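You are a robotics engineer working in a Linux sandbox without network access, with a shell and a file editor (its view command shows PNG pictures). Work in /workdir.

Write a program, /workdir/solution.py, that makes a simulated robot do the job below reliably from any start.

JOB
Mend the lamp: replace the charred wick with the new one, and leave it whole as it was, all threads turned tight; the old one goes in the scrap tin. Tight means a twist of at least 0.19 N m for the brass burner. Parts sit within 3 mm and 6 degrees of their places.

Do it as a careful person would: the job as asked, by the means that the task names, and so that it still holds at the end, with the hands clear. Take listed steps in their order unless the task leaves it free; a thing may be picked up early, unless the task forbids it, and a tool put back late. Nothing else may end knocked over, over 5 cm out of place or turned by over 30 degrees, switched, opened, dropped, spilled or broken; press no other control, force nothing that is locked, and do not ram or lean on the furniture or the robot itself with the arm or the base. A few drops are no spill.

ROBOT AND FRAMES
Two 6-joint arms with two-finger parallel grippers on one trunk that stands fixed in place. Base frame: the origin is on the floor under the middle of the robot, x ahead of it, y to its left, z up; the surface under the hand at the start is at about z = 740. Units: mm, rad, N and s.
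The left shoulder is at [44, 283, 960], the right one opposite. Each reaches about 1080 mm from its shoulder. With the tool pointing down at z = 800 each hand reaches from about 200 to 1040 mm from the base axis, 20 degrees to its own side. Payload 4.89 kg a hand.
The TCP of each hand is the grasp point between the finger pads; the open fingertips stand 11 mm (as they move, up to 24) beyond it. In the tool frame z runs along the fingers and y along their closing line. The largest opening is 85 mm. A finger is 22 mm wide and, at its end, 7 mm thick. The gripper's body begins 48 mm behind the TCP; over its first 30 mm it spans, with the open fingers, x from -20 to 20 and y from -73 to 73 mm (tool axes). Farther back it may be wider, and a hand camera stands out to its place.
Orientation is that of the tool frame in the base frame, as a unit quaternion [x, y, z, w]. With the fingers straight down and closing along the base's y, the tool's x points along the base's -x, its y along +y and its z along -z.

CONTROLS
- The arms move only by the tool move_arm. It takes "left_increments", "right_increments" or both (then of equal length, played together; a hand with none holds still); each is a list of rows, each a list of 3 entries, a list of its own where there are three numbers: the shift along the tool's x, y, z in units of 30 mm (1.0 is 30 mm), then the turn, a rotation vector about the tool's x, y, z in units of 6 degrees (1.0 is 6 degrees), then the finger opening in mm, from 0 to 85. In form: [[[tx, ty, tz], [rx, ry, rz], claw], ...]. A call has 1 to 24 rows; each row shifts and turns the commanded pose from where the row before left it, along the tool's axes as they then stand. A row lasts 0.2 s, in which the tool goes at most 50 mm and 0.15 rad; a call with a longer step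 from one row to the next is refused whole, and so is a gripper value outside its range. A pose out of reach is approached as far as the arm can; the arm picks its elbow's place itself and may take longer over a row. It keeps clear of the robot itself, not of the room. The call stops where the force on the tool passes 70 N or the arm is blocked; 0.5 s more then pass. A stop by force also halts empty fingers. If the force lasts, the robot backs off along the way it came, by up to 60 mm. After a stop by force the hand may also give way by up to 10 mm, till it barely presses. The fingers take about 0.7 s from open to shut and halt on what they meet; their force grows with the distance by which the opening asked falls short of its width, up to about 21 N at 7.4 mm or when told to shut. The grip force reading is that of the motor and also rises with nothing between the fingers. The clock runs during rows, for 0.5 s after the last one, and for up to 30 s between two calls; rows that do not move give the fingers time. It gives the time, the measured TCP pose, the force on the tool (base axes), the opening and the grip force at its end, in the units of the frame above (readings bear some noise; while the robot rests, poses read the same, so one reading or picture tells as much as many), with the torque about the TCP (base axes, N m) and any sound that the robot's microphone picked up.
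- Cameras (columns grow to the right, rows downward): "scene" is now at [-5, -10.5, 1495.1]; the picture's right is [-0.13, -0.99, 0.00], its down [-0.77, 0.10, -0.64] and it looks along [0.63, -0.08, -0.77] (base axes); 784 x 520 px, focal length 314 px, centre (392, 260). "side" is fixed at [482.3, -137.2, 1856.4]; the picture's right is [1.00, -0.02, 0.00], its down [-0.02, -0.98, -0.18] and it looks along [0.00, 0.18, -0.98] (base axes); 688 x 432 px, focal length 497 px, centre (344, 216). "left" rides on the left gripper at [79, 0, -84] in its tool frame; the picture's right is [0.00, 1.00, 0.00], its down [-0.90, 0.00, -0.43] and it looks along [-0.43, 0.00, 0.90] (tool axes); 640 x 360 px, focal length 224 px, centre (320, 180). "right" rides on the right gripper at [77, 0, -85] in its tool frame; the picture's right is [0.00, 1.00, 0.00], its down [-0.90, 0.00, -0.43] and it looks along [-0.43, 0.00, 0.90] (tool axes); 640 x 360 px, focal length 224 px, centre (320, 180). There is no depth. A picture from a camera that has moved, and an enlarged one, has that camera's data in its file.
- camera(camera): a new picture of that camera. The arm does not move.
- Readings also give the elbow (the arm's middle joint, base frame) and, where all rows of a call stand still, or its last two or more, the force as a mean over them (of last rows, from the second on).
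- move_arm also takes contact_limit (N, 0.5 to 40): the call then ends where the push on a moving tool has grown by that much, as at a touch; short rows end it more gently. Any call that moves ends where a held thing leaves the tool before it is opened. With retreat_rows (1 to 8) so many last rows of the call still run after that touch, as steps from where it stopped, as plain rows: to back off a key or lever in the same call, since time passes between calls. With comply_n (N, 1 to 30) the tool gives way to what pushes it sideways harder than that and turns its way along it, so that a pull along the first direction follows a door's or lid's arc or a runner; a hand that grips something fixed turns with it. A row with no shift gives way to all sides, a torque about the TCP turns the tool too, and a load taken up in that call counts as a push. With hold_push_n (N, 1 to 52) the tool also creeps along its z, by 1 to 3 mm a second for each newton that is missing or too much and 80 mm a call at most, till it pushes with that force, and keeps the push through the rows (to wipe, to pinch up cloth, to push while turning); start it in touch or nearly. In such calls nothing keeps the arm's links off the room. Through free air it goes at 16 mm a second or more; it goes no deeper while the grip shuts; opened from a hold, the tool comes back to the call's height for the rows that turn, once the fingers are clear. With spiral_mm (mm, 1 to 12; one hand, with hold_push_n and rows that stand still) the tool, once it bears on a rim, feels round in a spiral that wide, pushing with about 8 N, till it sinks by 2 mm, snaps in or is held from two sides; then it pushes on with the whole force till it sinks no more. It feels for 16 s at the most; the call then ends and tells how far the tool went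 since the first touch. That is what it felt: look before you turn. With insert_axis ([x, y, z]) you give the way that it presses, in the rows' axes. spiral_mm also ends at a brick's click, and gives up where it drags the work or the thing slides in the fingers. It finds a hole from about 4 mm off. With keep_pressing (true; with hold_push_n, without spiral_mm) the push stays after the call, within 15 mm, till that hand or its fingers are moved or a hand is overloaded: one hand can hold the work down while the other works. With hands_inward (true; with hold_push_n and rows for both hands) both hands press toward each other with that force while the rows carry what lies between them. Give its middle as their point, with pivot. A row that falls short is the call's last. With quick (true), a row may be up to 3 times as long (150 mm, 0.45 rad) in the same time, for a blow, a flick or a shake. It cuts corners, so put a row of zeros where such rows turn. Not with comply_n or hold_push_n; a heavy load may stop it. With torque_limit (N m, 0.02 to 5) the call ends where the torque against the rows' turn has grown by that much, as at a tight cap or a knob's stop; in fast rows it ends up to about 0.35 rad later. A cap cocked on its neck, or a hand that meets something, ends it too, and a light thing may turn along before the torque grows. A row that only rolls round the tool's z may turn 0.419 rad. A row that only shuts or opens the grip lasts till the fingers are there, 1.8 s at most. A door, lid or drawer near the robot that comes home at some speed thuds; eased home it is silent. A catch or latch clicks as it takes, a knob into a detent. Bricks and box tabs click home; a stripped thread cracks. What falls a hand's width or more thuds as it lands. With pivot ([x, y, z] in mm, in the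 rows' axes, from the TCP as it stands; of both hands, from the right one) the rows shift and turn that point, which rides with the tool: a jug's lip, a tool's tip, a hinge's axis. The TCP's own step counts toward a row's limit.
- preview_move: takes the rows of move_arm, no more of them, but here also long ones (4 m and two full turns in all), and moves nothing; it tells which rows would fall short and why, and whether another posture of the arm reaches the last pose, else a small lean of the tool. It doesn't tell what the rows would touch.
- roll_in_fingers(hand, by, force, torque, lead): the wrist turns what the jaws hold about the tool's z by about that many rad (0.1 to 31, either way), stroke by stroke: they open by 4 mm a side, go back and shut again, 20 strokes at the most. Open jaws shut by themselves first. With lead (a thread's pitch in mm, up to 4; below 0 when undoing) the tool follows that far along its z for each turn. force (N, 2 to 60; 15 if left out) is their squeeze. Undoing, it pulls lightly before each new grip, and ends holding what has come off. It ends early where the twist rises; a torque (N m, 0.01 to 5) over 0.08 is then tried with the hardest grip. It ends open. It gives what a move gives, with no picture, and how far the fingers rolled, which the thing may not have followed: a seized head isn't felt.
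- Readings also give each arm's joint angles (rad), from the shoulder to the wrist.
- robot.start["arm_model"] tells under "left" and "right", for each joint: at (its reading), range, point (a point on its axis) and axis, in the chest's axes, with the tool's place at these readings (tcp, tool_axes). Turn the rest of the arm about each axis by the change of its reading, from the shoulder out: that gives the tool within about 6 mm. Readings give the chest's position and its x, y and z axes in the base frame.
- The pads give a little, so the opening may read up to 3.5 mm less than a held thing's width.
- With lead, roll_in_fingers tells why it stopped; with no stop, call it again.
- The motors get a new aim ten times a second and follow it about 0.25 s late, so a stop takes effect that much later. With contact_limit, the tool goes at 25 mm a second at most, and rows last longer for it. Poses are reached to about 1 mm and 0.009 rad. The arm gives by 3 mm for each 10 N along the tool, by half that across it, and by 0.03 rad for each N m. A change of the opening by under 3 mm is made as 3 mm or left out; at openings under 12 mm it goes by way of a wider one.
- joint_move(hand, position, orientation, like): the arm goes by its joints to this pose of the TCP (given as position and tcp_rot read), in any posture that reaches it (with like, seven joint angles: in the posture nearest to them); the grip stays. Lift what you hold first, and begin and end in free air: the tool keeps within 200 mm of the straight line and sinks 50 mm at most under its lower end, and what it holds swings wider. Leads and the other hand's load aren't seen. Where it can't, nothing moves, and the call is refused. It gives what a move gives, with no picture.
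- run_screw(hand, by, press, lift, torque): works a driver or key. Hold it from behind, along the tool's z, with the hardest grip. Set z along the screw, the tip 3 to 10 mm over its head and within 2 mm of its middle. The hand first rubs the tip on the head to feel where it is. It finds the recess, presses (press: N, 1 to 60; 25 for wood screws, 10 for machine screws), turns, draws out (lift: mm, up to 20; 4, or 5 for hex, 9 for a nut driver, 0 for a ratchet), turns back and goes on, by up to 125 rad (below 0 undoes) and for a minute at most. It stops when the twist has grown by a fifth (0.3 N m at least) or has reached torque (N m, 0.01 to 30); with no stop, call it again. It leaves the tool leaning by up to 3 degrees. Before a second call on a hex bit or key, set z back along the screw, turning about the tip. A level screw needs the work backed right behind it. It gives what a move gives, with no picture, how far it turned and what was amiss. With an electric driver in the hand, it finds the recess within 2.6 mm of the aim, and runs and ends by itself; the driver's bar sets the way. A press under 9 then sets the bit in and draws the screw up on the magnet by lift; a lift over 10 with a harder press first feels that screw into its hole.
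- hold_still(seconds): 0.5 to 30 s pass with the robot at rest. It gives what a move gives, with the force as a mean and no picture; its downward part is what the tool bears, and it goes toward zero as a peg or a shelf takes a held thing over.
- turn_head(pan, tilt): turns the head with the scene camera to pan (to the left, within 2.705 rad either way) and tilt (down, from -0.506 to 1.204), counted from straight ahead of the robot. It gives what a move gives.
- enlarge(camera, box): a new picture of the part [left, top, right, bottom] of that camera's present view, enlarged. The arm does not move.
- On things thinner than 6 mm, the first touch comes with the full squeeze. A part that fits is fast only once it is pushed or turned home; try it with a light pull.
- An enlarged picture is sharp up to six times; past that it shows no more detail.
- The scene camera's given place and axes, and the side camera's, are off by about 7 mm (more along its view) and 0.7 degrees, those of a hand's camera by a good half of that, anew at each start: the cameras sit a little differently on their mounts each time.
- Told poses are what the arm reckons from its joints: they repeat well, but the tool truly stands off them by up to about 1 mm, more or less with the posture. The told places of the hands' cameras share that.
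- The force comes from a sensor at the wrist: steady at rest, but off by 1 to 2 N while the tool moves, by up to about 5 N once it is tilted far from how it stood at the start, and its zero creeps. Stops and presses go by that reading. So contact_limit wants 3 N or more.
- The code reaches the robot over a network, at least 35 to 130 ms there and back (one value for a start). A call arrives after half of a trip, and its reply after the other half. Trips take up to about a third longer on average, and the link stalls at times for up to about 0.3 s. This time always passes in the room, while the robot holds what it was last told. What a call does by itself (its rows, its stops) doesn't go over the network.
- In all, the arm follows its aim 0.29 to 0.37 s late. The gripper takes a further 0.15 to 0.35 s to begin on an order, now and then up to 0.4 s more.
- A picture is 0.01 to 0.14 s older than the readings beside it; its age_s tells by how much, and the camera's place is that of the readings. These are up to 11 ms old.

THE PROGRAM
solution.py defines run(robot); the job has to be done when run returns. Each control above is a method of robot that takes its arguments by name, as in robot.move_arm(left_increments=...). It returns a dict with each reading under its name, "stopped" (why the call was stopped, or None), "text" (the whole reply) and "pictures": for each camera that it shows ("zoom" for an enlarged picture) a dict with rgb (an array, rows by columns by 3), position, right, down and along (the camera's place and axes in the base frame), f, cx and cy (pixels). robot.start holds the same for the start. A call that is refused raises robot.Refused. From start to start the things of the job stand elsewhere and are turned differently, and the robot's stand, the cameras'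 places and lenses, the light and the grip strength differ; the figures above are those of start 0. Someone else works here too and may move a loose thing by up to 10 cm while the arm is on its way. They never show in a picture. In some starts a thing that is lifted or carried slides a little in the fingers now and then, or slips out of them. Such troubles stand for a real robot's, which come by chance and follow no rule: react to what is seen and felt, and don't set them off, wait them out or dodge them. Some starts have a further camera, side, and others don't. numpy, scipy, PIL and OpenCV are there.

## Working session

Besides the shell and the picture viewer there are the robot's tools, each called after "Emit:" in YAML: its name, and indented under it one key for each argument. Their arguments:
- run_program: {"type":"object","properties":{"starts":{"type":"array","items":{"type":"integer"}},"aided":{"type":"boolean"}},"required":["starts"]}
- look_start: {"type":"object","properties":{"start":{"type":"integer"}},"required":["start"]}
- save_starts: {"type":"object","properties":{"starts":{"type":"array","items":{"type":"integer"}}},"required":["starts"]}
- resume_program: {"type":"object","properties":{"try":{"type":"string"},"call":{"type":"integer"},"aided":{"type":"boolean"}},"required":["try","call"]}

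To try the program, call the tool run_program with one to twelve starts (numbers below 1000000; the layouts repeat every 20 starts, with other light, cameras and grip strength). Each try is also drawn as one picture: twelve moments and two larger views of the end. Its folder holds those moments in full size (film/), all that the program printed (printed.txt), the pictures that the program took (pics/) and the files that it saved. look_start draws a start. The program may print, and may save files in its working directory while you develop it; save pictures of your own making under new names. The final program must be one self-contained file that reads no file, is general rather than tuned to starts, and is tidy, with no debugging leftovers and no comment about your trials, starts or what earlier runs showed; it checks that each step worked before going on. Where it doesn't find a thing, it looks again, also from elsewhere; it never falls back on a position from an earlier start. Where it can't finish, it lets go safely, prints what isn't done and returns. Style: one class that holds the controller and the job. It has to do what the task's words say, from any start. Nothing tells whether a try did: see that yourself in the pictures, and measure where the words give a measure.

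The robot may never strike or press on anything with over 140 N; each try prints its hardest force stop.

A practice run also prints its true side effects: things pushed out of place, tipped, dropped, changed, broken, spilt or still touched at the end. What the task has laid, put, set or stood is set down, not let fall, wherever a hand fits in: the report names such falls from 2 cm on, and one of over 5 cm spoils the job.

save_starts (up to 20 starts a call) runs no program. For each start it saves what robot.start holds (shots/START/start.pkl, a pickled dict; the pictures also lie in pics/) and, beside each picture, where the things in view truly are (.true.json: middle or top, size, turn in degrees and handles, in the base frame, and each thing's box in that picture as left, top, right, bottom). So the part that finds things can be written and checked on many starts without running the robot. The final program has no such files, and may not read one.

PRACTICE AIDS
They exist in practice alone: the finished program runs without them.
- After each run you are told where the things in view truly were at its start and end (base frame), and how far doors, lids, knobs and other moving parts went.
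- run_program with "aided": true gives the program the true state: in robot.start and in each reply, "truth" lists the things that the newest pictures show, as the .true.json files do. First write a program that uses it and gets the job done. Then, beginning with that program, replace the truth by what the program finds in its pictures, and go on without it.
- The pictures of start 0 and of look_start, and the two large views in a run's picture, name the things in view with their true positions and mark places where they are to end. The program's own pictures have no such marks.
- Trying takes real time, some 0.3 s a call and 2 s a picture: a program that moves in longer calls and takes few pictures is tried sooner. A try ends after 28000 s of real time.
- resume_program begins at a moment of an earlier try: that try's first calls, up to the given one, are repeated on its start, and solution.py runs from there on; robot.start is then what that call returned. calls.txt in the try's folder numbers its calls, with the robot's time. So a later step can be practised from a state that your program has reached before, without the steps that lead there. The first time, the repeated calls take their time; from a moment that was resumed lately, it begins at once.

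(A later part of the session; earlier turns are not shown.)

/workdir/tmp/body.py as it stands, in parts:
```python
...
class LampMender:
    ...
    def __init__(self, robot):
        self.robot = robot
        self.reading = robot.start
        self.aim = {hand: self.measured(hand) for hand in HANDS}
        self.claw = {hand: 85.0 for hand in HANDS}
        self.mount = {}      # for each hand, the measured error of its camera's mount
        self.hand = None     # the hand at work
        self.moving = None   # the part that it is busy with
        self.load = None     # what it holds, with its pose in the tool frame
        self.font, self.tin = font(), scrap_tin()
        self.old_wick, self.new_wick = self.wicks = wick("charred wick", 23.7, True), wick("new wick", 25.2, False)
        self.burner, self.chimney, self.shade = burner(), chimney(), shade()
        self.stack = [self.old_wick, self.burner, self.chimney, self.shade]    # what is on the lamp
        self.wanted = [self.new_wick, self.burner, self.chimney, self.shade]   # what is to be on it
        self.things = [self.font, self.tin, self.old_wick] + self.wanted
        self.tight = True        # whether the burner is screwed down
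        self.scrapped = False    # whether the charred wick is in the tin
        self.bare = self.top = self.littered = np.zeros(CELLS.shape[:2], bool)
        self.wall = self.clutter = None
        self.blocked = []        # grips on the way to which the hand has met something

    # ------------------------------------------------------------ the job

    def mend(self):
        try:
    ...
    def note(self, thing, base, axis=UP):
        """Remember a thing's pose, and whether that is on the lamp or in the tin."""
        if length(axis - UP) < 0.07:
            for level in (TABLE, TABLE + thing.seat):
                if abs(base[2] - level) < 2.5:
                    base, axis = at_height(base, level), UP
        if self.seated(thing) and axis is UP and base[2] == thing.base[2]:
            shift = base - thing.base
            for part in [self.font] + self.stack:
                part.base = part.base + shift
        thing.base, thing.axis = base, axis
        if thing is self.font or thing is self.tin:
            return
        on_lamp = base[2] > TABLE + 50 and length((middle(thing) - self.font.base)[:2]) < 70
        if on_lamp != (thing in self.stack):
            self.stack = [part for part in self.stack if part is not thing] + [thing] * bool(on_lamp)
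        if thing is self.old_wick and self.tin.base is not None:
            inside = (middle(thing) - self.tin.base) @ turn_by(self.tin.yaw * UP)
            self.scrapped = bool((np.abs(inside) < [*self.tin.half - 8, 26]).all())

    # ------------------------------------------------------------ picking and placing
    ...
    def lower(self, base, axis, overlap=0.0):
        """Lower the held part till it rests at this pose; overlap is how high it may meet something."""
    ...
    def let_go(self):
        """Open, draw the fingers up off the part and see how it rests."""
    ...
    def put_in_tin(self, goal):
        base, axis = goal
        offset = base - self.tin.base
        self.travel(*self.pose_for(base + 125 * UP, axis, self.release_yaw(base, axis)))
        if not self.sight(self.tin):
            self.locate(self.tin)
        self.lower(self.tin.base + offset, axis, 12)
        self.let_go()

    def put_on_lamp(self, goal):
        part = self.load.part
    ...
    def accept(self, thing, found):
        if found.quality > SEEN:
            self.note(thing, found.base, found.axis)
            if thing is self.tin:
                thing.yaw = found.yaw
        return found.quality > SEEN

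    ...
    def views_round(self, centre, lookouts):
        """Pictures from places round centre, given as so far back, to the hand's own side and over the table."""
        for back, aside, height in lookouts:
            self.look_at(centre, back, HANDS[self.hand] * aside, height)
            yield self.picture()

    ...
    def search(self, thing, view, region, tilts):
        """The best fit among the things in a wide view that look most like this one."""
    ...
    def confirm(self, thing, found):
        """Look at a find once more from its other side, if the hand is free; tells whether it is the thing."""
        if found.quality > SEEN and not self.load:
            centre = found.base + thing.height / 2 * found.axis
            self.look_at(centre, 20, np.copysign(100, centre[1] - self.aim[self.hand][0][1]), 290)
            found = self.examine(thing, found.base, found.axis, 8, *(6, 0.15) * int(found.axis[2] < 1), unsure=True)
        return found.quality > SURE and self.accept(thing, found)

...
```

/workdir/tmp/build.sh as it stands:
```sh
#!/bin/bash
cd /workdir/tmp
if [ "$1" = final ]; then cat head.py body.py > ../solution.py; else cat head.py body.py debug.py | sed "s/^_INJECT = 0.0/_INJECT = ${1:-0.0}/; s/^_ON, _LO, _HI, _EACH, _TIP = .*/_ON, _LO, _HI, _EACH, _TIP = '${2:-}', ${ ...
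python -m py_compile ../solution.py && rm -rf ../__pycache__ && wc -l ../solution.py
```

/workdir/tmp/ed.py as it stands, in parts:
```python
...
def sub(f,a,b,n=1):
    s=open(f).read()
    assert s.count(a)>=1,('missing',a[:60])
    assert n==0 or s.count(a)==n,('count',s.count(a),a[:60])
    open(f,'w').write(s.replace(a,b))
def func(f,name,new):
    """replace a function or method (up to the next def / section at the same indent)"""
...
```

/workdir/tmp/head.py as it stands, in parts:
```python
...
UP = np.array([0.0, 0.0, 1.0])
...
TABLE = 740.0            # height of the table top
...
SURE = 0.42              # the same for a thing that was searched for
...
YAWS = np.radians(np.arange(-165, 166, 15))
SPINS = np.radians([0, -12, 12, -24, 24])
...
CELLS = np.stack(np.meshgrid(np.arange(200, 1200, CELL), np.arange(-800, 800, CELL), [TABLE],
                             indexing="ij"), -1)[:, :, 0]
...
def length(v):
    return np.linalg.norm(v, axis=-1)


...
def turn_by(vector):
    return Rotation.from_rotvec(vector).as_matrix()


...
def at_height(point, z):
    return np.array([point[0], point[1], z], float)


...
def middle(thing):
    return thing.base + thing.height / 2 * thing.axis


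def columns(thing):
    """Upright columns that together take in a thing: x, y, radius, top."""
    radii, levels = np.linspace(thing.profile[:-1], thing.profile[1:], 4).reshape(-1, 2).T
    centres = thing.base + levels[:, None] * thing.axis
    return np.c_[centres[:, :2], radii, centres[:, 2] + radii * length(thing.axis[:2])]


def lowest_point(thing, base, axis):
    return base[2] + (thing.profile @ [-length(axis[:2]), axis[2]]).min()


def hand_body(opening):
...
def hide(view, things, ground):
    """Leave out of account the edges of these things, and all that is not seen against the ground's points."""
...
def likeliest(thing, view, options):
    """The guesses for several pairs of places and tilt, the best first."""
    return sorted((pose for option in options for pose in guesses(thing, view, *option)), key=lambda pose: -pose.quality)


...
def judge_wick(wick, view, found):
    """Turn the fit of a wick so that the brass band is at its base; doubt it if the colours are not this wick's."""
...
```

```bash
cd /workdir; sed -n 400,760p tmp/body.py
```

```text
        pixels, size = project(view, points), np.array(view.image.shape[1::-1])
        border = margin * view.f / length(points - view.position).mean()
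        half = np.clip(np.ptp(pixels, axis=0) / 2 + border, 30, size / 2)
        centre = np.clip((pixels.min(0) + pixels.max(0)) / 2, half, size - half)
        box = np.r_[centre - half, centre + half].astype(int).tolist()
        return make_view(self.robot.enlarge(camera=hand, box=box)["pictures"]["zoom"], mount)

    def examine(self, thing, base, axis, aside, rise=0.0, tilt=0.0, unsure=False):
        """The best fit of a thing, within these bounds of a pose, to a new close-up."""
        view = self.close_up(thing.aside, base, axis, aside + 4)
        if thing is self.tin:
            places = grid(base, aside + 20, 2.5)
            values, yaws = tin_score(thing, view, places, 1.5)
            return Record(base=places[values.argmax()], axis=UP, yaw=yaws[values.argmax()], quality=values.max())
        found = fit(aspect(thing, view, base, axis), view, base, axis, aside, rise, tilt)
        if unsure and thing in self.wicks:
            judge_wick(thing, view, found)
        return found

    def accept(self, thing, found):
        if found.quality > SEEN:
            self.note(thing, found.base, found.axis)
            if thing is self.tin:
                thing.yaw = found.yaw
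        return found.quality > SEEN

    def sight(self, thing, aside=15):
        """Measure a thing's pose near where it was; tells whether it is there."""
        freedom = () if self.seated(thing) or self.standing(thing) else (6, 0.15)
        return self.accept(thing, self.examine(thing, thing.base, thing.axis, aside, *freedom))

    def find_lamp(self):
        """Find the lamp in the first pictures, or else in new ones, and measure it from close by."""
        lamp, places = whole_lamp(), grid(np.array([700.0, 0.0, TABLE]), 480, 8)
        views = [make_view(picture, np.zeros(6)) for camera, picture in self.robot.start["pictures"].items()
                 if camera != "side"]
        for attempt in range(3):
            values = sum(score(lamp, view, places, UP, 5, 16) for view in views)
            for place in places[list(peaks(places, values, 80, 2))]:
                for part in [self.font] + self.stack:
                    part.base = place + part.seat * UP
                self.use(min(HANDS, key=lambda hand: length(place - self.shoulder(hand))))
                self.travel(self.within_reach(place + 320 * UP, tool_down(0.0)), tool_down(0.0))
                if self.sight(self.shade, 50) and self.calibrate():
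                    return
            views = []
            for hand, side in HANDS.items():
                self.use(hand)
                self.travel(np.array([500.0 + 120 * attempt, side * 150, TABLE + 390]), tool_down(0.0))
                views.append(self.picture())
        raise RuntimeError("the lamp is not to be seen")

    def calibrate(self):
        """Measure how the working hand's camera sits, by looking at the lamp's top from five sides."""
        part = [thing for thing in [self.font] + self.stack if self.seated(thing)][-1]
        rim = shape(part.height, 30, part.above.rings[:2])
        top = part.base + part.height * UP
        level = max(self.travel_height(), top[2] + 75)
        views = []
        for yaw, offset in ((-1.4, (0, 0, 10)), (0, (0, 0, 10)), (1.4, (0, 0, 10)), (0, (0, 70, 0)), (0, (-60, 0, 70))):
            self.travel(self.within_reach(at_height(top, level) + offset, tool_down(yaw)), tool_down(yaw))
            views.append(self.close_up(rim, part.base, UP, 16))
        result = fit_mount(rim, views, part.base)
        if result:
            self.mount[self.hand] = result[0]
            self.note(part, result[1])
        return bool(result)

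    def look_at(self, centre, back, left, height):
        """Go to look down on a place from so far back, to its left and over the table."""
        position, facing = at_height(centre, TABLE) + [-back, left, height], tool_down(0.0)
        position[2] = max(position[2], self.travel_height(self.load.part if self.load else None))
        self.travel(self.within_reach(position, facing), facing)

    def views_round(self, centre, lookouts):
        """Pictures from places round centre, given as so far back, to the hand's own side and over the table."""
        for back, aside, height in lookouts:
            self.look_at(centre, back, HANDS[self.hand] * aside, height)
            yield self.picture()

    def survey(self):
        """Look over the table from several sides, to map its bare top and find the new wick and the tin."""
        missing = [self.new_wick, self.tin]
        lookouts = [(60, 170, 390), (70, -130, 390), (200, 40, 390), (0, 290, 390), (0, -280, 390)]
        for count, view in enumerate(self.views_round(self.font.base, lookouts), 1):
            self.map_table(bare_table(view, self.font.base))
            finds = [(thing, self.search(thing, view, self.top, [0.0])) for thing in missing]
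            missing = [thing for thing, found in finds if not self.confirm(thing, found)]
            if count > 2 and not missing:
                return self.map_clutter()
        raise RuntimeError("cannot find the " + " or the ".join(thing.name for thing in missing))

    def locate(self, thing):
        """Look for a thing from several sides, round where it was last, in whatever pose it may be."""
        lookouts = [(0, 0, 290), (50, 140, 320), (50, -140, 320), (130, 0, 390), (60, 300, 390), (60, -300, 390)]
        centre = at_height(middle(thing), TABLE)
        for count, view in enumerate(self.views_round(centre, lookouts)):
            region = self.top & (length(CELLS - centre) < 280 + 100 * count) & ~(self.littered & (count < 3))
            if self.confirm(thing, self.search(thing, view, region, [0.0, *thing.tilts])):
                return
        raise RuntimeError(f"cannot find the {thing.name}")

    def search(self, thing, view, region, tilts):
        """The best fit among the things in a wide view that look most like this one."""
        carried = self.load.part if self.load else None
        lamp = [self.font] + self.stack if self.seated(thing) else []
        others = [other for other in self.things if other.base is not None and other not in [thing, carried, self.tin] + lamp]
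        hide(view, others, CELLS[self.wall_gap(CELLS) > (-400 if lamp else -15)])
        best = Record(quality=0.0)
        for pose_and_bounds in self.candidates(thing, view, region, tilts):
            best = max(best, self.examine(thing, *pose_and_bounds, unsure=True), key=lambda found: found.quality)
            if best.quality > 0.6:
                break
        return best

    def candidates(self, thing, view, region, tilts):
        """Poses of a thing that are worth a close look, each with how far off it may be."""
        places = CELLS[region]
        if thing is self.tin:
            places = CELLS[::2, ::2][region[::2, ::2]]
            yield from ((places[k], UP, 10) for k in peaks(places, tin_score(thing, view, places, 4)[0], 30, 3))
            return
        if len(tilts) > 1 and length((thing.base - self.font.base)[:2]) < 130:
            yield self.seat(thing) + 12 * UP, UP, 18, 14, 0.3
        if len(tilts) > 1 and thing in self.wicks:
            # A fallen wick is too small for its outline to tell in a wide view, but its brass band shows.
            values = brass_specks(view, places, thing.radius)
            for k in peaks(places, np.where(values > 0.1, values, -np.inf), 30, 3):
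                near, spots = self.close_up(thing.aside, places[k], UP, 25), grid(places[k], 20, CELL)
                for pose in likeliest(thing, near, [(spots, tilt) for tilt in tilts])[:2]:
                    yield pose.base, pose.axis, 4, 4, 0.15
            tilts = [0.0]
        on_lamp = [(places + thing.seat * UP, 0.0)] * (thing in self.stack)
        for pose in likeliest(thing, view, [(places, tilt) for tilt in tilts] + on_lamp)[:4]:
            yield (pose.base, pose.axis, 10) + (10, 0.25) * int(pose.axis[2] < 1)

    def confirm(self, thing, found):
        """Look at a find once more from its other side, if the hand is free; tells whether it is the thing."""
        if found.quality > SEEN and not self.load:
            centre = found.base + thing.height / 2 * found.axis
            self.look_at(centre, 20, np.copysign(100, centre[1] - self.aim[self.hand][0][1]), 290)
            found = self.examine(thing, found.base, found.axis, 8, *(6, 0.15) * int(found.axis[2] < 1), unsure=True)
        return found.quality > SURE and self.accept(thing, found)

    def map_table(self, bare):
        """Take the table's outline from its bare cells; the leaflets stand along its far side."""
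        self.bare = self.bare | bare
        corners = np.argwhere(self.bare)[:, ::-1].astype(np.int32)
        if len(corners) < 100:
            raise RuntimeError("cannot make out the table top")
        hull = cv2.convexHull(corners)
        self.top = cv2.fillConvexPoly(np.zeros(bare.shape, np.uint8), hull, 1) > 0
        yaws = np.radians(np.arange(-70, 70, 0.5))
        normals = np.c_[np.cos(yaws), np.sin(yaws), 0 * yaws]
        depths = CELLS[hull[:, 0, 1], hull[:, 0, 0]] @ normals.T
        best = np.ptp(depths, axis=0).argmin()
        self.wall = Record(yaw=yaws[best], normal=normals[best], depth=depths[:, best].max())

    def map_clutter(self):
        """Whatever is on the table away from the things of the job counts as columns of a fixed height."""
        covered = cv2.erode(np.uint8(self.top & ~self.bare), disc(8)) > 0
        for thing in (self.font, self.tin, self.new_wick):
            covered &= length(CELLS - thing.base) > thing.radius + 75
        cells = CELLS[::4, ::4][covered[::4, ::4]]
        self.clutter = np.c_[cells[:, :2], np.tile([12, TABLE + CLUTTER], (len(cells), 1))]
        self.littered = cv2.dilate(np.uint8(covered), disc(20)) > 0

    def rule_out(self, place):
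        """Set nothing down at this place any more."""
        self.bare = self.bare & (length(CELLS - at_height(place, TABLE)) > 15)

    # ------------------------------------------------------------ planning

    def shoulder(self, hand):
        return np.add(self.robot.start["chest position"], self.robot.start["arm_model"][hand]["point"][0])

    def wrist(self, hand, position, rotation):
        """At this pose of the tool: the two ends of the wrist's offset, and how far the hand is rolled."""
        shoulder, centre = self.shoulder(hand), position - TOOL_LENGTH * rotation[:, 2]
        x, y, _ = centre - shoulder
        heading = np.arctan2(y, x) + HANDS[hand] * np.arcsin(min(WRIST_OFFSET / np.hypot(x, y), 1))
        across = np.array([-np.sin(heading), np.cos(heading), 0.0])
        link = np.cross(rotation[:, 2], across)
        roll = np.arctan2(link @ rotation[:, 1], -link @ rotation[:, 0]) if length(link) > 0.3 else np.pi
        joint = centre - WRIST_LINK * unit(link)
        return joint, joint + HANDS[hand] * WRIST_OFFSET * across, roll

    def spare_reach(self, hand, position, rotation):
        """How much further the arm could stretch or fold at this pose; below 0 where it can't take it."""
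        _, forearm_end, roll = self.wrist(hand, position, rotation)
        span = length(forearm_end - self.shoulder(hand))
        return min(ARM_SPAN - span, span - ARM_FOLD) if abs(roll) < 2.8 else -1.0

    def within_reach(self, position, rotation):
        """The position, drawn toward the middle of the working arm's reach as far as is needed."""
        easy = at_height(self.shoulder(self.hand) + [520, -120 * HANDS[self.hand], 0], position[2])
        for _ in range(120):
            if self.spare_reach(self.hand, position, rotation) > 8:
                break
            position = position + 10 * unit(easy - position)
        return position

    def wall_gap(self, points):
        return self.wall.depth - points @ self.wall.normal

    def obstacles(self, part, place):
        """What stands on the table, but for the part and what is under it at place, as columns."""
        known = [thing for thing in self.things if thing.base is not None and thing is not part]
        return np.vstack([self.clutter[length(self.clutter[:, :2] - place[:2]) > 60]] + [
            columns(thing) for thing in known if length((thing.base - place)[:2]) > (75 if thing is self.tin else 30)])

    def clearance(self, hand, position, rotation, body, obstacles):
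        """The least gap between the hand and wrist at this pose and the obstacles or the leaflets."""
        centres = np.vstack([position + body[:, :3] @ rotation.T, *self.wrist(hand, position, rotation)[:2]])
        radii = np.r_[body[:, 3], 60, 60][:, None]
        if (centres[:, 2:] - radii).min() < TABLE + 1:
            return -np.inf
        aside = np.c_[length(centres[:, None, :2] - obstacles[:, :2]) - obstacles[:, 2], self.wall_gap(centres)]
        above = centres[:, 2:] - np.r_[obstacles[:, 3], TABLE + BACKDROP]
        return (np.hypot(np.maximum(aside, 0), np.maximum(above, 0)) - radii).min()

    def grip_costs(self, hand, part, base, axis, lean):
        """The yaws at which a part at this pose might be held, and how awkward each is; infinite if impossible."""
        heading = np.arctan2(axis[1], axis[0])
        yaws = self.wall.yaw + YAWS if abs(axis[2]) > 0.95 else np.r_[heading + SPINS, heading + np.pi + SPINS]
        yaws = yaws if abs(axis[2]) > 0.95 else (yaws + np.pi) % (2 * np.pi) - np.pi
        body, obstacles = hand_body(part.opening), self.obstacles(part, base + part.height / 2 * axis)
        costs = np.full(len(yaws), np.inf)
        for k, yaw in enumerate(yaws):
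            position, rotation = grip_pose(part, base, axis, yaw, lean)
            slant = np.arccos(np.clip(-rotation[2, 2], -1, 1))
            if slant > 1.42 or any(length(position - p) < 12 and np.trace(r.T @ rotation) > 2.8 for p, r in self.blocked):
                continue
            level = max(position[2] + HOVER, self.travel_height(part, rotation))
            spare = min(self.spare_reach(hand, p, rotation) for p in (position, at_height(position, level)))
            if spare > 5 and (gap := self.clearance(hand, position, rotation, body, obstacles)) > 1:
                costs[k] = max(0, 20 - gap) / 3 + max(0, 20 - spare) / 5 + abs(yaw - self.wall.yaw) + 12 * slant ** 1.5
        return yaws, costs

    def plan(self, part, goal, leans):
        """The hand, yaw and lean of the best grip for taking the part to goal, if there is any."""
        best, least = None, np.inf
        for hand in HANDS:
            for lean in leans:
                yaws, here = self.grip_costs(hand, part, part.base, part.axis, lean)
                if here.min() < least:
                    later, there = self.grip_costs(hand, part, *goal, lean)
                    costs = here[:, None] + there + np.abs(yaws[:, None] - later) \
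                        + (hand != self.hand) + 4 * (hand not in self.mount)
                    if costs.min() < least:
                        best, least = (hand, yaws[costs.min(1).argmin()], lean), costs.min()
        return best

    def parking_spots(self, part, hands):
        """Bare places for the part, best first, that leave room for the parts still to come off the lamp."""
        edge = cv2.distanceTransform(np.uint8(self.bare), cv2.DIST_L2, 5)[::2, ::2] * CELL
        reach = np.max([length((CELLS[::2, ::2] - self.shoulder(hand))[..., :2]) for hand in hands], 0)
        usable = (edge > 20) & (reach < 880)
        places, edge, reach = CELLS[::2, ::2][usable], edge[usable], reach[usable]
        way = (places - self.font.base)[:, :2]

        def options(parts, taken):
            size = parts[0].radius
            cost = 0.15 * length(way) + 2 * np.maximum(0, 35 + size - edge) + np.maximum(0, reach - 790) \
                + np.maximum(0, 70 + size - self.wall_gap(places)) + np.where(edge > size + 8, 0, np.inf)
            for centre, radius in taken:
                offset = (centre - self.font.base)[:2]
                gap = length(way - offset) - radius - size
                cost += np.where(gap > 12, np.maximum(0, 125 - min(radius, size) - gap) ** 2 / 50, np.inf)
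                if length(offset) > 1:
                    # It is better not to carry the part over other things.
                    share = np.clip(way @ offset / np.maximum(length(way) ** 2, 1), 0, 1)
                    cost += 0.5 * np.maximum(0, radius + size - length(share[:, None] * way - offset))
            for k in peaks(places, -cost, 50, 12 if len(parts) > 1 else 4):
                later = options(parts[1:], taken + [(places[k], size)]) if len(parts) > 1 else [(0, None)]
                yield cost[k] + min((total for total, _ in later), default=1e4), places[k]

        taken = [(middle(thing), thing.radius + thing.height / 2 * length(thing.axis[:2]))
                 for thing in self.things if thing is not part and thing not in self.stack]
        coming = [other for other in self.stack[:0:-1] if other is not part and self.old_wick in self.stack]
        return [place for _, place in sorted(options([part] + coming, taken), key=lambda option: option[0])[:4]]

    # ------------------------------------------------------------ moving

    def measured(self, hand, reading=None):
        reading = reading or self.reading
        return np.array(reading[hand + "_position"], float), Rotation.from_quat(reading[hand + "_tcp_rot"]).as_matrix()

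    def sensed(self, name):
        return np.array(self.reading[f"{self.hand}_{name}"], float)

    def move(self, position=None, rotation=None, claw=None, step=45.0, turn=0.14, rest=1, **limits):
        """Move the working hand in a straight line; tells whether it got there unstopped."""
        hand = self.hand
        start = self.aim[hand]
        goal = (start[0] if position is None else position, start[1] if rotation is None else rotation)
        if claw is not None:
            self.claw[hand] = float(claw)
        path = waypoints(start, goal, min(step, 28.0) if self.load else step, turn) + [goal] * rest
        rows = [[(r0.T @ (p1 - p0) / 30).tolist(), (np.degrees(turn_of(r0.T @ r1)) / 6).tolist(), self.claw[hand]]
                for (p0, r0), (p1, r1) in zip(path, path[1:])]
        for k in range(0, len(rows), 24):
            self.reading = self.robot.move_arm(**{hand + "_increments": rows[k:k + 24]}, **limits)
            if self.reading["stopped"]:
                break
        position, rotation = self.measured(hand)
        off, twist = position - goal[0], turn_of(goal[1].T @ rotation)
        arrived = not self.reading["stopped"] and length(off) < 4 and length(twist) < 0.04
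        trim = 0.3 if rest else 0.0
        self.aim[hand] = (goal[0] + trim * off, goal[1] @ turn_by(trim * twist)) if arrived else (position, rotation)
        if self.load:
            self.check_grip()
        return arrived

    def check_grip(self):
        """Raise if the part has left the fingers, and remember where that was."""
        part = self.load.part
        if "left the tool" in (self.reading["stopped"] or "") or abs(self.sensed("gripper_width") - part.width) > 4:
            part.base, part.axis = self.load_pose()
            self.load = None
            raise RuntimeError(f"the {part.name} slipped out of the fingers")

    def grip(self, claw):
        self.move(claw=claw, rest=0)
        return float(self.sensed("gripper_width"))

    def travel_height(self, part=None, *rotations):
        """The TCP's height at which the hand, turned so, and the part that it holds pass over everything."""
        tops = [columns(thing)[:, 3].max() for thing in self.things if thing is not part and thing.base is not None]
        depths = [(OPEN_HAND[:, 3] - OPEN_HAND[:, :3] @ rotation[2]).max() for rotation in rotations]
        return max(tops) + 18 + max([part.grip if part else FINGERTIP] + depths)

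    def travel(self, position, rotation, claw=None):
        """Go to a pose over the top of everything on the table."""
        here, facing = self.aim[self.hand]
        level = self.travel_height(self.load.part if self.load else None, facing, rotation)
        legs = [(at_height(here, level), None, None)] if here[2] < level - 2 else []
        if position[2] < level - 2:
            legs.append((at_height(position, level), rotation, claw))
        if not (all(self.move(*leg, rest=0) for leg in legs) and self.move(position, rotation, claw)):
            raise RuntimeError("the arm was stopped on its way")

    def use(self, hand):
        """Make this the working hand, with the other one drawn back out of its way."""
        if hand != self.hand:
            self.hand = next(other for other in HANDS if other != hand)
            self.travel(at_height(self.shoulder(self.hand) + [330, 30 * HANDS[self.hand], 0], TABLE + 400), tool_down(0.0))
            self.hand = hand
        if self.mount and hand not in self.mount and not self.calibrate():
            raise RuntimeError(f"the {hand} hand's camera does not see the lamp")


def run(robot):
    LampMender(robot).mend()
```

```bash
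cd /workdir; cat tmp/debug.py; cat tmp/ed.py tmp/brief.py tmp/lg.sh tmp/show.py tmp/t19.py tmp/q.py tmp/t13.py; ls; nproc
```

```text
# ======================= development logging (not part of the final program)
import time as _time, traceback as _tb, sys as _sys
_INJECT = 0.0
_ON, _LO, _HI, _EACH, _TIP = "", 20, 420, 2, 0
_LOG = open('log.txt', 'w')
_T = {}
_FITS = []
_NAMES = {'font': 'oil lamp font', 'new wick': 'wick', 'charred wick': 'charred wick', 'burner': 'brass burner',
          'chimney': 'glass chimney', 'shade': 'milk glass shade', 'tin': 'scrap tin'}
_ST = Record(t=0.0, pics=0, calls=0, me=None, drop=None, load=None, drops={}, view=None)
def _fmt(x):
    if isinstance(x, np.ndarray): return np.round(x, 1 if np.abs(x).max() > 1.001 else 2).tolist()
    if isinstance(x, (float, np.floating)): return round(float(x), 2)
    if isinstance(x, (tuple, list)): return [_fmt(y) for y in x]
    return getattr(x, 'name', getattr(x, '__name__', x))
def _log(*a):
    print('%6.1f c%d' % (_ST.t, _ST.calls), *[_fmt(x) for x in a], file=_LOG, flush=True)
class _Spy:
    def __init__(s, r):
        s.r = r; s.start = r.start; s.Refused = r.Refused; s.seen(r.start)
        s.rng = np.random.default_rng(int(np.abs(r.start['pictures']['left']['rgb']).sum()))
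    def seen(s, res):
        if 'time' in res: _ST.t = res['time']
        for t in res.get('truth', []) or []:
            if 'centre' in t and t['name'] in _NAMES.values():
                o = _T.get(t['name']); me = _ST.me
                held = me and me.load and _NAMES[me.load.part.name] == t['name']
                if o and not held and not o['held'] and (length(np.subtract(o['centre'], t['centre'])) > 5 or abs(o['tilt'] - t['tilt']) > 3):
                    _log('   MOVED', t['name'], o['centre'], '->', t['centre'], 'tilt', t['tilt'], 'since c%d' % o['at'])
                _T[t['name']] = dict(t, at=_ST.calls, held=held)
        if _ST.me and _ST.me.load and _NAMES[_ST.me.load.part.name] in _T: _T[_NAMES[_ST.me.load.part.name]]['held'] = True
    def inject(s, kw):
        me = _ST.me
        if not (_INJECT and me and me.load): return
        if me.load is not _ST.load:
            _ST.load = me.load; n = me.load.part.name
            _ST.drop = s.rng.uniform(_LO, _HI) if s.rng.random() < _INJECT and (not _ON or any(w in n for w in _ON.split(','))) and _ST.drops.get(n, 0) < _EACH and sum(_ST.drops.values()) < 7 else None
        if _ST.drop is None: return
        rows = kw[me.hand + '_increments']
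        for k, r in enumerate(rows):
            _ST.drop -= 30 * length(np.array(r[0]))
            if _ST.drop < 0:
                if _TIP and k < 14 and me.measured(me.hand)[0][2] > 940:
                    a = s.rng.uniform(-np.pi, np.pi); n = int(s.rng.integers(_TIP - 1, _TIP + 2))
                    rows = rows[:k] + [[[0, 0, 0], [1.3 * np.cos(a), 1.3 * np.sin(a), 0], 0.0]] * n + [[[0, 0, 0], [0, 0, 0], 0.0]]; k += n
                kw[me.hand + '_increments'] = (rows[:k] + [[a, b, 85.0] for a, b, _ in rows[k:k + 3]] + [[[0, 0, 0], [0, 0, 0], 85.0]] * 2)[-24:] if k < 20 else rows
                if k < 20:
                    _ST.drop = None; n = me.load.part.name; _ST.drops[n] = _ST.drops.get(n, 0) + 1; _log('   INJECT', n)
                return
    def __getattr__(s, name):
        def call(**kw):
            _ST.calls += 1
            if name == 'move_arm': s.inject(kw)
            res = getattr(s.r, name)(**kw); s.seen(res)
            if res.get('pictures'): _ST.pics += 1
            if res.get('stopped'):
                h = _ST.me.hand
                _log('   STOP', res['stopped'].replace('the force on the tool changed by as much as was asked', 'touch').replace('stopped in ', '')[:110], np.array(res[h + '_position']), 'F', np.array(res[h + '_ft_force']), 'Tz', res[h + '_ft_torque'][2], 'w', res[h + '_gripper_width'])
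            if 'thud' in res.get('text', '') or 'crack' in res.get('text', ''): _log('   SOUND', [l for l in res['text'].split('\n') if 'thud' in l or 'crack' in l][0][:80])
            return res
        return call
def _truth(name):
    t = _T.get(_NAMES.get(name))
    return t if t and t['at'] == _ST.calls else None
_close_up, _examine = LampMender.close_up, LampMender.examine
def _cu(self, *a):
    _ST.view = _close_up(self, *a); return _ST.view
def _ex(self, thing, base, axis, *spread, **kw):
    f = _examine(self, thing, base, axis, *spread, **kw); view = _ST.view
    t = _truth(thing.name); c = f.base + f.axis * thing.height / 2
    _log('   fit', thing.name, _sys._getframe(1).f_code.co_name, 'p%d' % _ST.pics, spread, 'q', f.quality, 'c', c, 'd', f.base - base, 'tilt', np.degrees(np.arccos(np.clip(f.axis[2], -1, 1))),
         *(('ERR', c - t['centre'], 'ttilt', t['tilt']) if t else ()))
    _FITS.append(dict(name=thing.name, pic=_ST.pics, call=_ST.calls, base=base, axis=axis, spread=spread, found=vars(f), truth=t,
                      position=view.position, axes=view.axes, held=bool(self.load), by=_sys._getframe(1).f_code.co_name))
    if thing is not self.tin:
        im = (view.image[:, :, ::-1] ** 1.5 * 255).astype(np.uint8).copy()
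        p, _, s = outline(aspect(thing, view, f.base, f.axis), f.base[None], f.axis[None], view.position, 36)
        for u in project(view, p[0][s[0]]): cv2.circle(im, tuple(int(x) for x in np.round(np.clip(u, -1e4, 1e4) * 16)), 20, (0, 0, 255), -1, cv2.LINE_AA, 4)
        cv2.putText(im, '%s %.2f' % (thing.name, f.quality), (4, im.shape[0] - 8), 0, 0.9, (0, 255, 0), 2)
        cv2.imwrite('fit_%03d.jpg' % _ST.pics, im)
    return f
LampMender.close_up, LampMender.examine = _cu, _ex
def _wrap(name):
    inner = getattr(LampMender, name)
    def outer(self, *a, **k):
        _ST.me = self
        args = [x for x in a if not hasattr(x, 'image') and not (isinstance(x, np.ndarray) and x.size > 3)]
        if name == 'withdraw' and self.hand: self.picture(); self.robot.camera(camera='scene'); _log('     T', {k: (v['centre'], v['tilt']) for k, v in _T.items() if k in _NAMES.values()})
        if name not in _QUIET: _log('>', name, *args)
        if name == 'search' and len(a[3]) > 1: cv2.imwrite('wide_%03d.jpg' % _ST.pics, (a[1].image[:, :, ::-1] ** 2 * 255).astype(np.uint8))
        if name == 'bring':
            import pickle; pickle.dump({k: v for k, v in vars(self).items() if k not in ('robot', 'reading')}, open('state_%03d.pkl' % _ST.calls, 'wb'))
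        try: r = inner(self, *a, **k)
        except RuntimeError as e:
            if name in ('bring', 'recover'): _log('  RAISE', str(e))
            raise
        except Exception:
            if name in ('bring', 'recover', 'survey'): _tb.print_exc(file=_LOG)
            raise
        if name in _SHOW: _log('  <', name, *(args if name in _QUIET else ()), '=', r)
        if name == 'roll': _log('     Tz', self.sensed('ft_torque')[2], 'F', self.sensed('ft_force'), 'w', float(self.sensed('gripper_width')), 'z', self.measured(self.hand)[0][2])
        if name == 'locate': _log('  FOUND', a[0].name, middle(a[0]), 'axis', a[0].axis, 'truth', *[_T.get(_NAMES[a[0].name], {}).get(k) for k in ('centre', 'tilt')], 'stack', len(self.stack))
        if name == 'map_table': _log('     wall', np.degrees(self.wall.yaw), self.wall.depth)
        if name == 'calibrate': _log('     mount', self.mount.get(self.hand, np.zeros(6))[:3], np.degrees(self.mount.get(self.hand, np.zeros(6))[3:]))
        if name == 'lower': _log('     at', self.measured(self.hand)[0], 'F', self.sensed('ft_force'))
        if name == 'move' and not r and not self.reading['stopped']: _log('   SHORT', self.measured(self.hand)[0], 'for', a[0] if a else None, self.reading[self.hand + '_joint angles'])
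        return r
    setattr(LampMender, name, outer)
_QUIET = {'roll', 'grip', 'sight', 'plan', 'map_table', 'move', 'use', 'stroke', 'search'}
_SHOW = {'roll', 'grip', 'plan', 'calibrate', 'stroke'}
for _n in _QUIET | _SHOW | {'bring', 'pick', 'lower', 'locate', 'survey', 'find_lamp', 'check_load', 'let_go', 'unscrew', 'screw_in', 'withdraw', 'recover'}:
    if hasattr(LampMender, _n): _wrap(_n)
def run(robot):
    t0 = _time.time()
    try:
        LampMender(_Spy(robot)).mend()
    except Exception:
        _tb.print_exc(file=_LOG); print(_tb.format_exc()[-600:])
    _LOG.flush()
    import pickle; pickle.dump(_FITS, open('fits.pkl', 'wb'))
    print('real %.0f s, cpu %.0f s, robot %.0f s, pics %d, calls %d' % (_time.time() - t0, _time.process_time(), _ST.t, _ST.pics, _ST.calls))
import re
def sub(f,a,b,n=1):
    s=open(f).read()
    assert s.count(a)>=1,('missing',a[:60])
    assert n==0 or s.count(a)==n,('count',s.count(a),a[:60])
    open(f,'w').write(s.replace(a,b))
def func(f,name,new):
    """replace a function or method (up to the next def / section at the same indent)"""
    s=open(f).read()
    m=re.search(r'^( *)def '+name+r'\(',s,re.M); ind=m[1]
    e=re.search(r'\n\n+(?='+ind+r'(def |# ---|class )|\S)' if ind else r'\n\n\n',s[m.start():])
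    end=m.start()+e.start() if e else len(s)
    if new.strip(): s=s[:m.start()]+new.strip('\n')+s[end:]
    else: s=s[:m.start()]+s[m.start()+e.end():]
    open(f,'w').write(s)
import sys,glob,re,pickle,numpy as np
for d in sorted(glob.glob('/workdir/runs/%s_*'%sys.argv[1]),key=lambda s:int(s.split('start')[1])):
    out=[]; last=''
    for l in open(d+'/log.txt'):
        l=l.strip(); m=re.search(r'fit (.*?) p(\d+) \[10, 12, 0.2\] q ([-\d.]+) c \[.*?\] d (\[.*?\]) tilt ([\d.]+)',l)
        if m:
            if np.linalg.norm(eval(m[4]))>3 or float(m[3])<0.35: out.append('%s slide %s p%s q%s %s %s'%(l.split()[1],m[1],m[2],m[3],m[4],m[5]))
        elif 'INJECT' in l: last='inj'
        elif 'RAISE' in l and 'slipped' in l:
            if last!='inj': out.append(l.split()[1]+' REAL SLIP')
            last=''
        elif any(k in l for k in('MOVED','RAISE','FOUND','SHORT','Error')) or ('STOP' in l and 'touch' not in l and 'torque grew' not in l and 'left the tool' not in l):
            out.append(re.sub(r'\.\d(?=[,\]])','',re.sub(r'\s+',' ',l)).split(' ',1)[1][:140])
    print('==',d.split('/')[-1],[x for x in open(d+'/printed.txt').read().strip().split('\n') if not x.startswith('Setback')][0][:110])
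    for o in out[:int(sys.argv[2]) if len(sys.argv)>2 else 8]: print('   ',o)
#!/bin/bash
# lg.sh 020_34 from to [regex to drop]
d=/workdir/runs/${1/_/_start}
awk -v a=$2 -v b=$3 '{c=substr($2,2)+0; if(c>=a&&c<=b)print}' $d/log.txt | grep -Ev "${4:-XXXX}" | sed -E 's/^ *[0-9.]+ //; s/([0-9]{2})\.[0-9]+([], ])/\1\2/g; s/\.0([], ])/\1/g; s/, /,/g; s/ +/ /g; s/; the commanded.*tool got//' | cut -c1-175
import sys,cv2
from mont import mont
ims=[]
for a in sys.argv[3:]:
    d,ps=a.split(':')
    for p in ps.split(','):
        f='/workdir/runs/%s/%s_%03d.jpg'%(d.replace('_','_start'),'wide' if p[0]=='w' else 'fit',int(p.lstrip('w'))); im=cv2.imread(f)
        if im is None: print('no',f)
        else: ims.append(im)
mont(ims,int(sys.argv[1]),'m.png',int(sys.argv[2]))
# Monte Carlo of the planner for fallen parts
from util import *
import time,copy,collections
exec(open('head.py').read()+open('body.py').read())
class Sim(LampMender):
    def pick(s,part,hand,yaw,lean):
        s.hand=hand; s.mount.setdefault(hand,np.zeros(6)); s.trace.append('%s:%s%d/%d'%(part.name[:2],hand[0],np.degrees(yaw),np.degrees(lean)))
        s.stack=[p for p in s.stack if p is not part]
    def set_aside(s,goal): s.note(s.moving,*goal); s.trace[-1]+='U' if goal[1] is UP else 'L'
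    def put_in_tin(s,goal): s.set_aside(goal)
    def put_on_lamp(s,goal): s.set_aside(goal)
def load(f):
    i=int(f.split('start')[1].split('/')[0])
    m=Sim(Record(start=start(i%20),Refused=Exception)); d=pk(f); fresh={t.name:t for t in m.things}
    for t in d['things']:
        n=fresh[t.name]; n.base=t.base; n.axis=UP if t.axis[2]==1 else t.axis
        if t.name=='tin': n.yaw=t.yaw
    for k in('bare','top','littered','wall','clutter','hand','mount','tight','scrapped'): setattr(m,k,d[k])
    m.stack=[fresh[t.name] for t in d['stack']]; m.trace=[]; return m
def trial(f,name,rng,tilt=None):
    m=load(f); part=getattr(m,name)
    goal=m.tin.base if name=='old_wick' else part.base if part not in m.stack else m.parking_spots(part,HANDS)[0]
    if part in m.stack: m.stack.remove(part)
    for _ in range(500):
        u=rng.uniform(); p=m.font.base*(1-u)+goal*u+np.r_[rng.normal(size=2)*60,0]
        part.base,part.axis=resting(part,p,tilt or part.tilts[-1],rng.uniform(-np.pi,np.pi))
        C=columns(part); ij=((middle(part)-CELLS[0,0])/CELL).round().astype(int)
        oth=np.vstack([columns(t)[:2] for t in m.things if t is not part and t not in m.stack]+[m.clutter])
        if m.top[ij[0],ij[1]] and (m.wall_gap(np.c_[C[:,:2],0*C[:,0]])>C[:,2]).all() and (length(C[:,None,:2]-oth[:,:2])-C[:,2:3]-oth[:,2]).min()>-5: break
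    info='%s wall%d font%d h%d'%(middle(part)[:2].round(),m.wall_gap(middle(part)),length((middle(part)-m.font.base)[:2]),np.degrees(np.arctan2(part.axis[1],part.axis[0])-m.wall.yaw))
    m0=copy.deepcopy((part.base,part.axis))
    for n in range(6):
        if m.standing(part) or (name=='old_wick' and m.scrapped): return n,m.trace,info
        try: m.moving=part; m.bring(part,m.put_in_tin if name=='old_wick' else m.set_aside)
        except RuntimeError as e: return -1,m.trace,info
    return -2,m.trace,info
if __name__=='__main__':
    name=sys.argv[1]; N=int(sys.argv[2]); C=collections.Counter(); t0=time.time()
    want={'shade':4,'chimney':3,'old_wick':1,'new_wick':0}[name]
    for d in sorted(glob.glob('/workdir/runs/019_*')+glob.glob('/workdir/runs/020_*')):
        fs=[f for f in sorted(glob.glob(d+'/state_*.pkl')) if len(pk(f)['stack'])==want and (name!='new_wick' or pk(f)['scrapped'])]
        if not fs: continue
        for k in range(N):
            n,tr,info=trial(fs[0],name,np.random.default_rng([k,int(d.split('start')[1])])); C[n]+=1
            if n<0 or n>2 or len(sys.argv)>3: print(d[-7:],k,n,info,*tr)
    print(name,dict(C),round(time.time()-t0))
from util import *
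import collections
def fits(*runs):
    out=[]
    for r in runs:
        for d in sorted(glob.glob('/workdir/runs/%s_*'%r)):
            zs=sorted(glob.glob(d+'/pics/*.png')); zs=[z for z in zs if '/000_' not in z]
            F=pk(d+'/fits.pkl')
            for f in F:
                f['dir']=d; H={'new wick':30,'charred wick':30,'burner':49,'chimney':130,'shade':105,'font':115,'tin':22}[f['name']]
                c=f['found']['base']+H/2*f['found']['axis']; f['c']=c
                f['err']=np.linalg.norm(c-f['truth']['centre']) if f['truth'] else 999
                f['tilt']=np.degrees(np.arccos(np.clip(f['found']['axis'][2],-1,1))); f['q']=f['found']['quality']
                f['ok']=f['err']<7 and (abs(f['tilt']-f['truth']['tilt'])<10 or 'wick' in f['name'])
                out.append(f)
    return out
if __name__=='__main__':
    G=collections.defaultdict(list)
    for f in fits(*sys.argv[1:]): G[f['name'],'lying' if f['tilt']>40 else 'up',f['by']=='search',f['ok']].append(f['q'])
    for k in sorted(G): print(k,len(G[k]),np.round(np.percentile(G[k],[0,10,50,90,100]),2))
from q import *
from head import *
import collections,os
def getview(f):
    z=[z for z in sorted(glob.glob(f['dir']+'/pics/*.png')) if '/000_' not in z][f['pic']-1]
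    v=make_view(loadpic(z),np.zeros(6)); v.position,v.axes=f['position'],f['axes']; v.file=z; assert length(v.told[0]-v.position)<15; return v
if __name__=='__main__':
    G=collections.defaultdict(list)
    for f in fits('017','018','019'):
        if 'wick' not in f['name'] or f['held'] or f['by'] in('let_go',): continue
        if f['q']<0.3: continue
        v=getview(f)
        if v is None: continue
        b,a=f['found']['base'],f['found']['axis']
        toward=unit(v.position-b); side=unit(np.cross(toward,a)); out=np.cross(a,side)
        def col(l0,l1,r=12.5):
            P=np.array([b+r*(np.cos(t)*out+np.sin(t)*side)+l*a for l in np.linspace(l0,l1,5) for t in (-.6,-.3,0,.3,.6)])
            return np.median(sample(v.image,project(v,P)),0)
        c=[col(2,8),col(12,18),col(22,28)]
        if warmth(c[2])>warmth(c[0]): c=c[::-1]
        L=[np.log(x.mean()) for x in c]; bg=np.log(np.median(v.image))
        ang=np.degrees(np.arccos(abs(toward@a)))
        G[f['name'] if f['ok'] else 'junk',0 if ang<13 else 13 if ang<25 else 25 if ang<45 else 45].append([warmth(c[0])-warmth(c[2]),2*L[2]-L[1]-bg])
    for k in sorted(G): print(k,len(G[k]),*[np.round(np.percentile(x,[0,50,100]),2) for x in np.array(G[k]).T])
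pics
runs
shots
solution.py
start0
tmp
2
```

```bash
cd /workdir/tmp; cat > e30.py <<'EOF'
from ed import *
B='body.py'; H='head.py'
# the tin's walls as obstacles
func(H,'columns','''
def columns(thing):
    """Upright columns that together take in a thing, or the walls of the tin: x, y, radius, top."""
    if thing.name == "tin":
        corners = thing.half * [(1, 1), (-1, 1), (-1, -1), (1, -1), (1, 1)]
        rim = np.linspace(corners[:-1], corners[1:], 16).reshape(-1, 2) @ turn_by(thing.yaw * UP)[:2, :2].T
        return np.c_[thing.base[:2] + rim, np.tile([2, TABLE + thing.height], (len(rim), 1))]
    radii, levels = np.linspace(thing.profile[:-1], thing.profile[1:], 4).reshape(-1, 2).T
    centres = thing.base + levels[:, None] * thing.axis
    return np.c_[centres[:, :2], radii, centres[:, 2] + radii * length(thing.axis[:2])]
''')
sub(B,"""            columns(thing) for thing in known if length((thing.base - place)[:2]) > (75 if thing is self.tin else 30)])""",
"""            columns(thing) for thing in known if thing is self.tin or length((thing.base - place)[:2]) > 30])""")
sub(B,"""        if thing is self.old_wick and self.tin.base is not None:
            inside = (middle(thing) - self.tin.base) @ turn_by(self.tin.yaw * UP)
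            self.scrapped = bool((np.abs(inside) < [*self.tin.half - 8, 26]).all())
""","""
    def in_tin(self, thing):
        offset = (middle(thing) - self.tin.base) @ turn_by(self.tin.yaw * UP)
        return bool((np.abs(offset) < [*self.tin.half - 8, 26]).all())
""")
sub(B,'''whether that is on the lamp or in the tin."""''','''whether that is on the lamp."""''')
sub(B,"""        self.lower(self.tin.base + offset, axis, 12)
        self.let_go()
""","""        self.lower(self.tin.base + offset, axis, 12)
        self.let_go()
        self.scrapped = self.in_tin(self.old_wick)
""")
sub(B,"""        self.blocked = []
        raise RuntimeError(f"no hand can get at the {part.name}")
""","""        self.blocked = []
        if part is not self.old_wick or not self.in_tin(part):
            raise RuntimeError(f"no hand can get at the {part.name}")
        self.scrapped = True
""")
sub(B,"# whether the charred wick is in the tin","# whether the charred wick has been put in the tin")
sub(B,"""        if unsure and thing in self.wicks:
            judge_wick(thing, view, found)
""","""        if unsure and thing in self.wicks:
            judge_wick(thing, view, found)
        if unsure and lowest_point(thing, found.base, found.axis) < TABLE - 6:
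            found.quality -= 0.2
""")
func(B,'locate','''
    def locate(self, thing):
        """Look for a thing from several sides, round where it was last, in whatever pose it may be."""
        lookouts = [(0, 0, 290), (50, 140, 320), (50, -140, 320), (130, 0, 390), (60, 300, 390), (60, -300, 390)]
        centre = at_height(middle(thing), TABLE)
        for count, view in enumerate(self.views_round(centre, lookouts)):
            region = self.top & (length(CELLS - centre) < 280 + 100 * count)
            if count < 3:
                region &= ~self.littered
            ignored = [self.tin] * (count < 3 and thing not in [self.tin, *self.wicks])
            found = self.search(thing, view, region, [0.0, *thing.tilts], ignored)
            if self.confirm(thing, found, SURE + 0.05 * max(0, 3 - count)):
                return
        raise RuntimeError(f"cannot find the {thing.name}")
''')
sub(B,"def search(self, thing, view, region, tilts):","def search(self, thing, view, region, tilts, ignored=()):")
sub(B,"hide(view, others, CELLS","hide(view, [*others, *ignored], CELLS")
sub(B,"""        on_lamp = [(places + thing.seat * UP, 0.0)] * (thing in self.stack)
        for pose in likeliest(thing, view, [(places, tilt) for tilt in tilts] + on_lamp)[:4]:
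            yield""","""        on_lamp = [(places + thing.seat * UP, 0.0)] * (thing in self.stack)
        poses = likeliest(thing, view, [(places, tilt) for tilt in tilts] + on_lamp)
        upright = next((k for k, pose in enumerate(poses) if pose.axis[2] == 1), 0)
        for pose in poses[:4] + poses[max(upright, 4):upright + 1]:
            yield""")
sub(B,"def confirm(self, thing, found):","def confirm(self, thing, found, least=SURE):")
sub(B,"return found.quality > SURE and self.accept(thing, found)","return found.quality > least and self.accept(thing, found)")
sub(B,"""        yaws = self.wall.yaw + YAWS if abs(axis[2]) > 0.95 else np.r_[heading + SPINS, heading + np.pi + SPINS]
        yaws = yaws if abs(axis[2]) > 0.95 else (yaws + np.pi) % (2 * np.pi) - np.pi
""","""        along = (np.r_[SPINS + np.pi, SPINS] + heading) % (2 * np.pi) - np.pi
        yaws = self.wall.yaw + YAWS if abs(axis[2]) > 0.95 else along
""")
EOF
python e30.py && for n in chimney shade old_wick new_wick; do python t19.py $n 3; done
```

```text
start26 2 -1 [470.  80.] wall326 font109 h26
start27 2 -1 [696. 137.] wall191 font140 h-171
chimney {1: 29, 2: 5, -1: 2} 66
start26 2 -1 [489. -49.] wall306 font134 h26
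start32 1 -1 [678.  57.] wall261 font123 h16
start33 0 -1 [750. -67.] wall182 font131 h29
start34 0 -1 [669.  86.] wall230 font120 h138
start32 1 -1 [678.  57.] wall253 font123 h16
start33 0 -1 [750. -67.] wall191 font131 h29
start34 0 -1 [667.  86.] wall224 font119 h138
shade {1: 25, -1: 7, 2: 4} 103
start26 0 -2 [ 591. -128.] wall204 font181 h0 sh:l0/0U sh:l0/0U sh:l0/0U sh:l0/0U sh:l0/0U sh:l0/0U
start26 1 -2 [470. 127.] wall326 font129 h167 ch:l-12/-90L ch:l0/90L ch:l0/90L ch:l0/90L ch:l0/90L ch:l0/90L
start26 2 -2 [488. -47.] wall308 font133 h158 ch:l-21/-90L ch:l0/90L ch:l0/90L ch:l0/90L ch:l0/90L ch:l0/90L
start30 0 -2 [ 758. -141.] wall121 font332 h94 ch:l82/97L ch:l0/105L ch:l0/105L ch:l0/105L ch:l0/105L ch:l0/105L
start30 1 -2 [691. -75.] wall188 font264 h-71 ch:l-71/90L ch:l0/105L ch:l0/105L ch:l0/105L ch:l0/105L ch:l0/105L
start30 2 -2 [660.  22.] wall219 font175 h-169 ch:l-169/90L ch:l0/105L ch:l0/105L ch:l0/105L ch:l0/105L ch:l0/105L
start33 0 -2 [827. -91.] wall105 font186 h29 ch:r29/90L ch:r0/90L ch:r0/90L ch:r0/90L ch:r0/90L ch:r0/90L
start33 2 -2 [ 792. -148.] wall139 font222 h49 ch:r49/90L ch:r0/90L ch:r0/90L ch:r0/90L ch:r0/90L ch:r0/90L
start34 0 -2 [594.  74.] wall306 font126 h-161 ch:l0/0U ch:l-161/90L ch:l0/90L ch:l0/90L ch:l0/90L ch:l0/90L
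start34 1 -2 [542.  78.] wall358 font144 h-24 ch:l-36/119L ch:l0/90L ch:l0/90L ch:l0/90L ch:l0/90L ch:l0/90L
start35 0 -2 [731. -50.] wall153 font193 h-111 ch:l-111/90L ch:l0/90L ch:l0/90L ch:l0/90L ch:l0/90L ch:l0/90L
start35 1 -2 [752. -77.] wall131 font217 h-93 ch:l-93/90L ch:l0/90L ch:l0/90L ch:l0/90L ch:l0/90L ch:l0/90L
start35 2 -2 [776.  61.] wall107 font81 h-100 ch:l79/-90L ch:l0/90L ch:l0/90L ch:l0/90L ch:l0/90L ch:l0/90L
start32 0 -2 [ 707. -136.] wall224 font296 h-174 ch:l5/-97L ch:l0/105L ch:l0/105L ch:l0/105L ch:l0/105L ch:l0/105L
start32 1 -1 [ 820. -225.] wall111 font387 h23
start32 2 -2 [736.  44.] wall195 font113 h-123 ch:l-135/105L ch:l0/105L ch:l0/105L ch:l0/105L ch:l0/105L ch:l0/105L
start34 0 -2 [594.  74.] wall298 font126 h-161 ch:l-161/90L ch:l0/90L ch:l0/90L ch:l0/90L ch:l0/90L ch:l0/90L
start34 1 -2 [747. 103.] wall144 font155 h-81 ch:l-69/90L ch:l0/90L ch:l0/90L ch:l0/90L ch:l0/90L ch:l0/90L
old_wick {-2: 17, 1: 2, 2: 1, -1: 1} 190
new_wick {2: 5, 1: 7} 38
```

```bash
cd /workdir/tmp; sed -i 's/    def put_in_tin(s,goal): s.set_aside(goal)/    def put_in_tin(s,goal): s.set_aside(goal); s.scrapped=True/' t19.py; python t19.py old_wick 3; ./build.sh 0.0
```

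```text
start26 0 -2 [ 591. -128.] wall204 font181 h0 sh:l0/0U sh:l0/0U sh:l0/0U sh:l0/0U sh:l0/0U sh:l0/0U
start32 1 -1 [ 820. -225.] wall111 font387 h23
old_wick {-2: 1, 1: 17, 2: 2, -1: 1} 145
1403 ../solution.py
```

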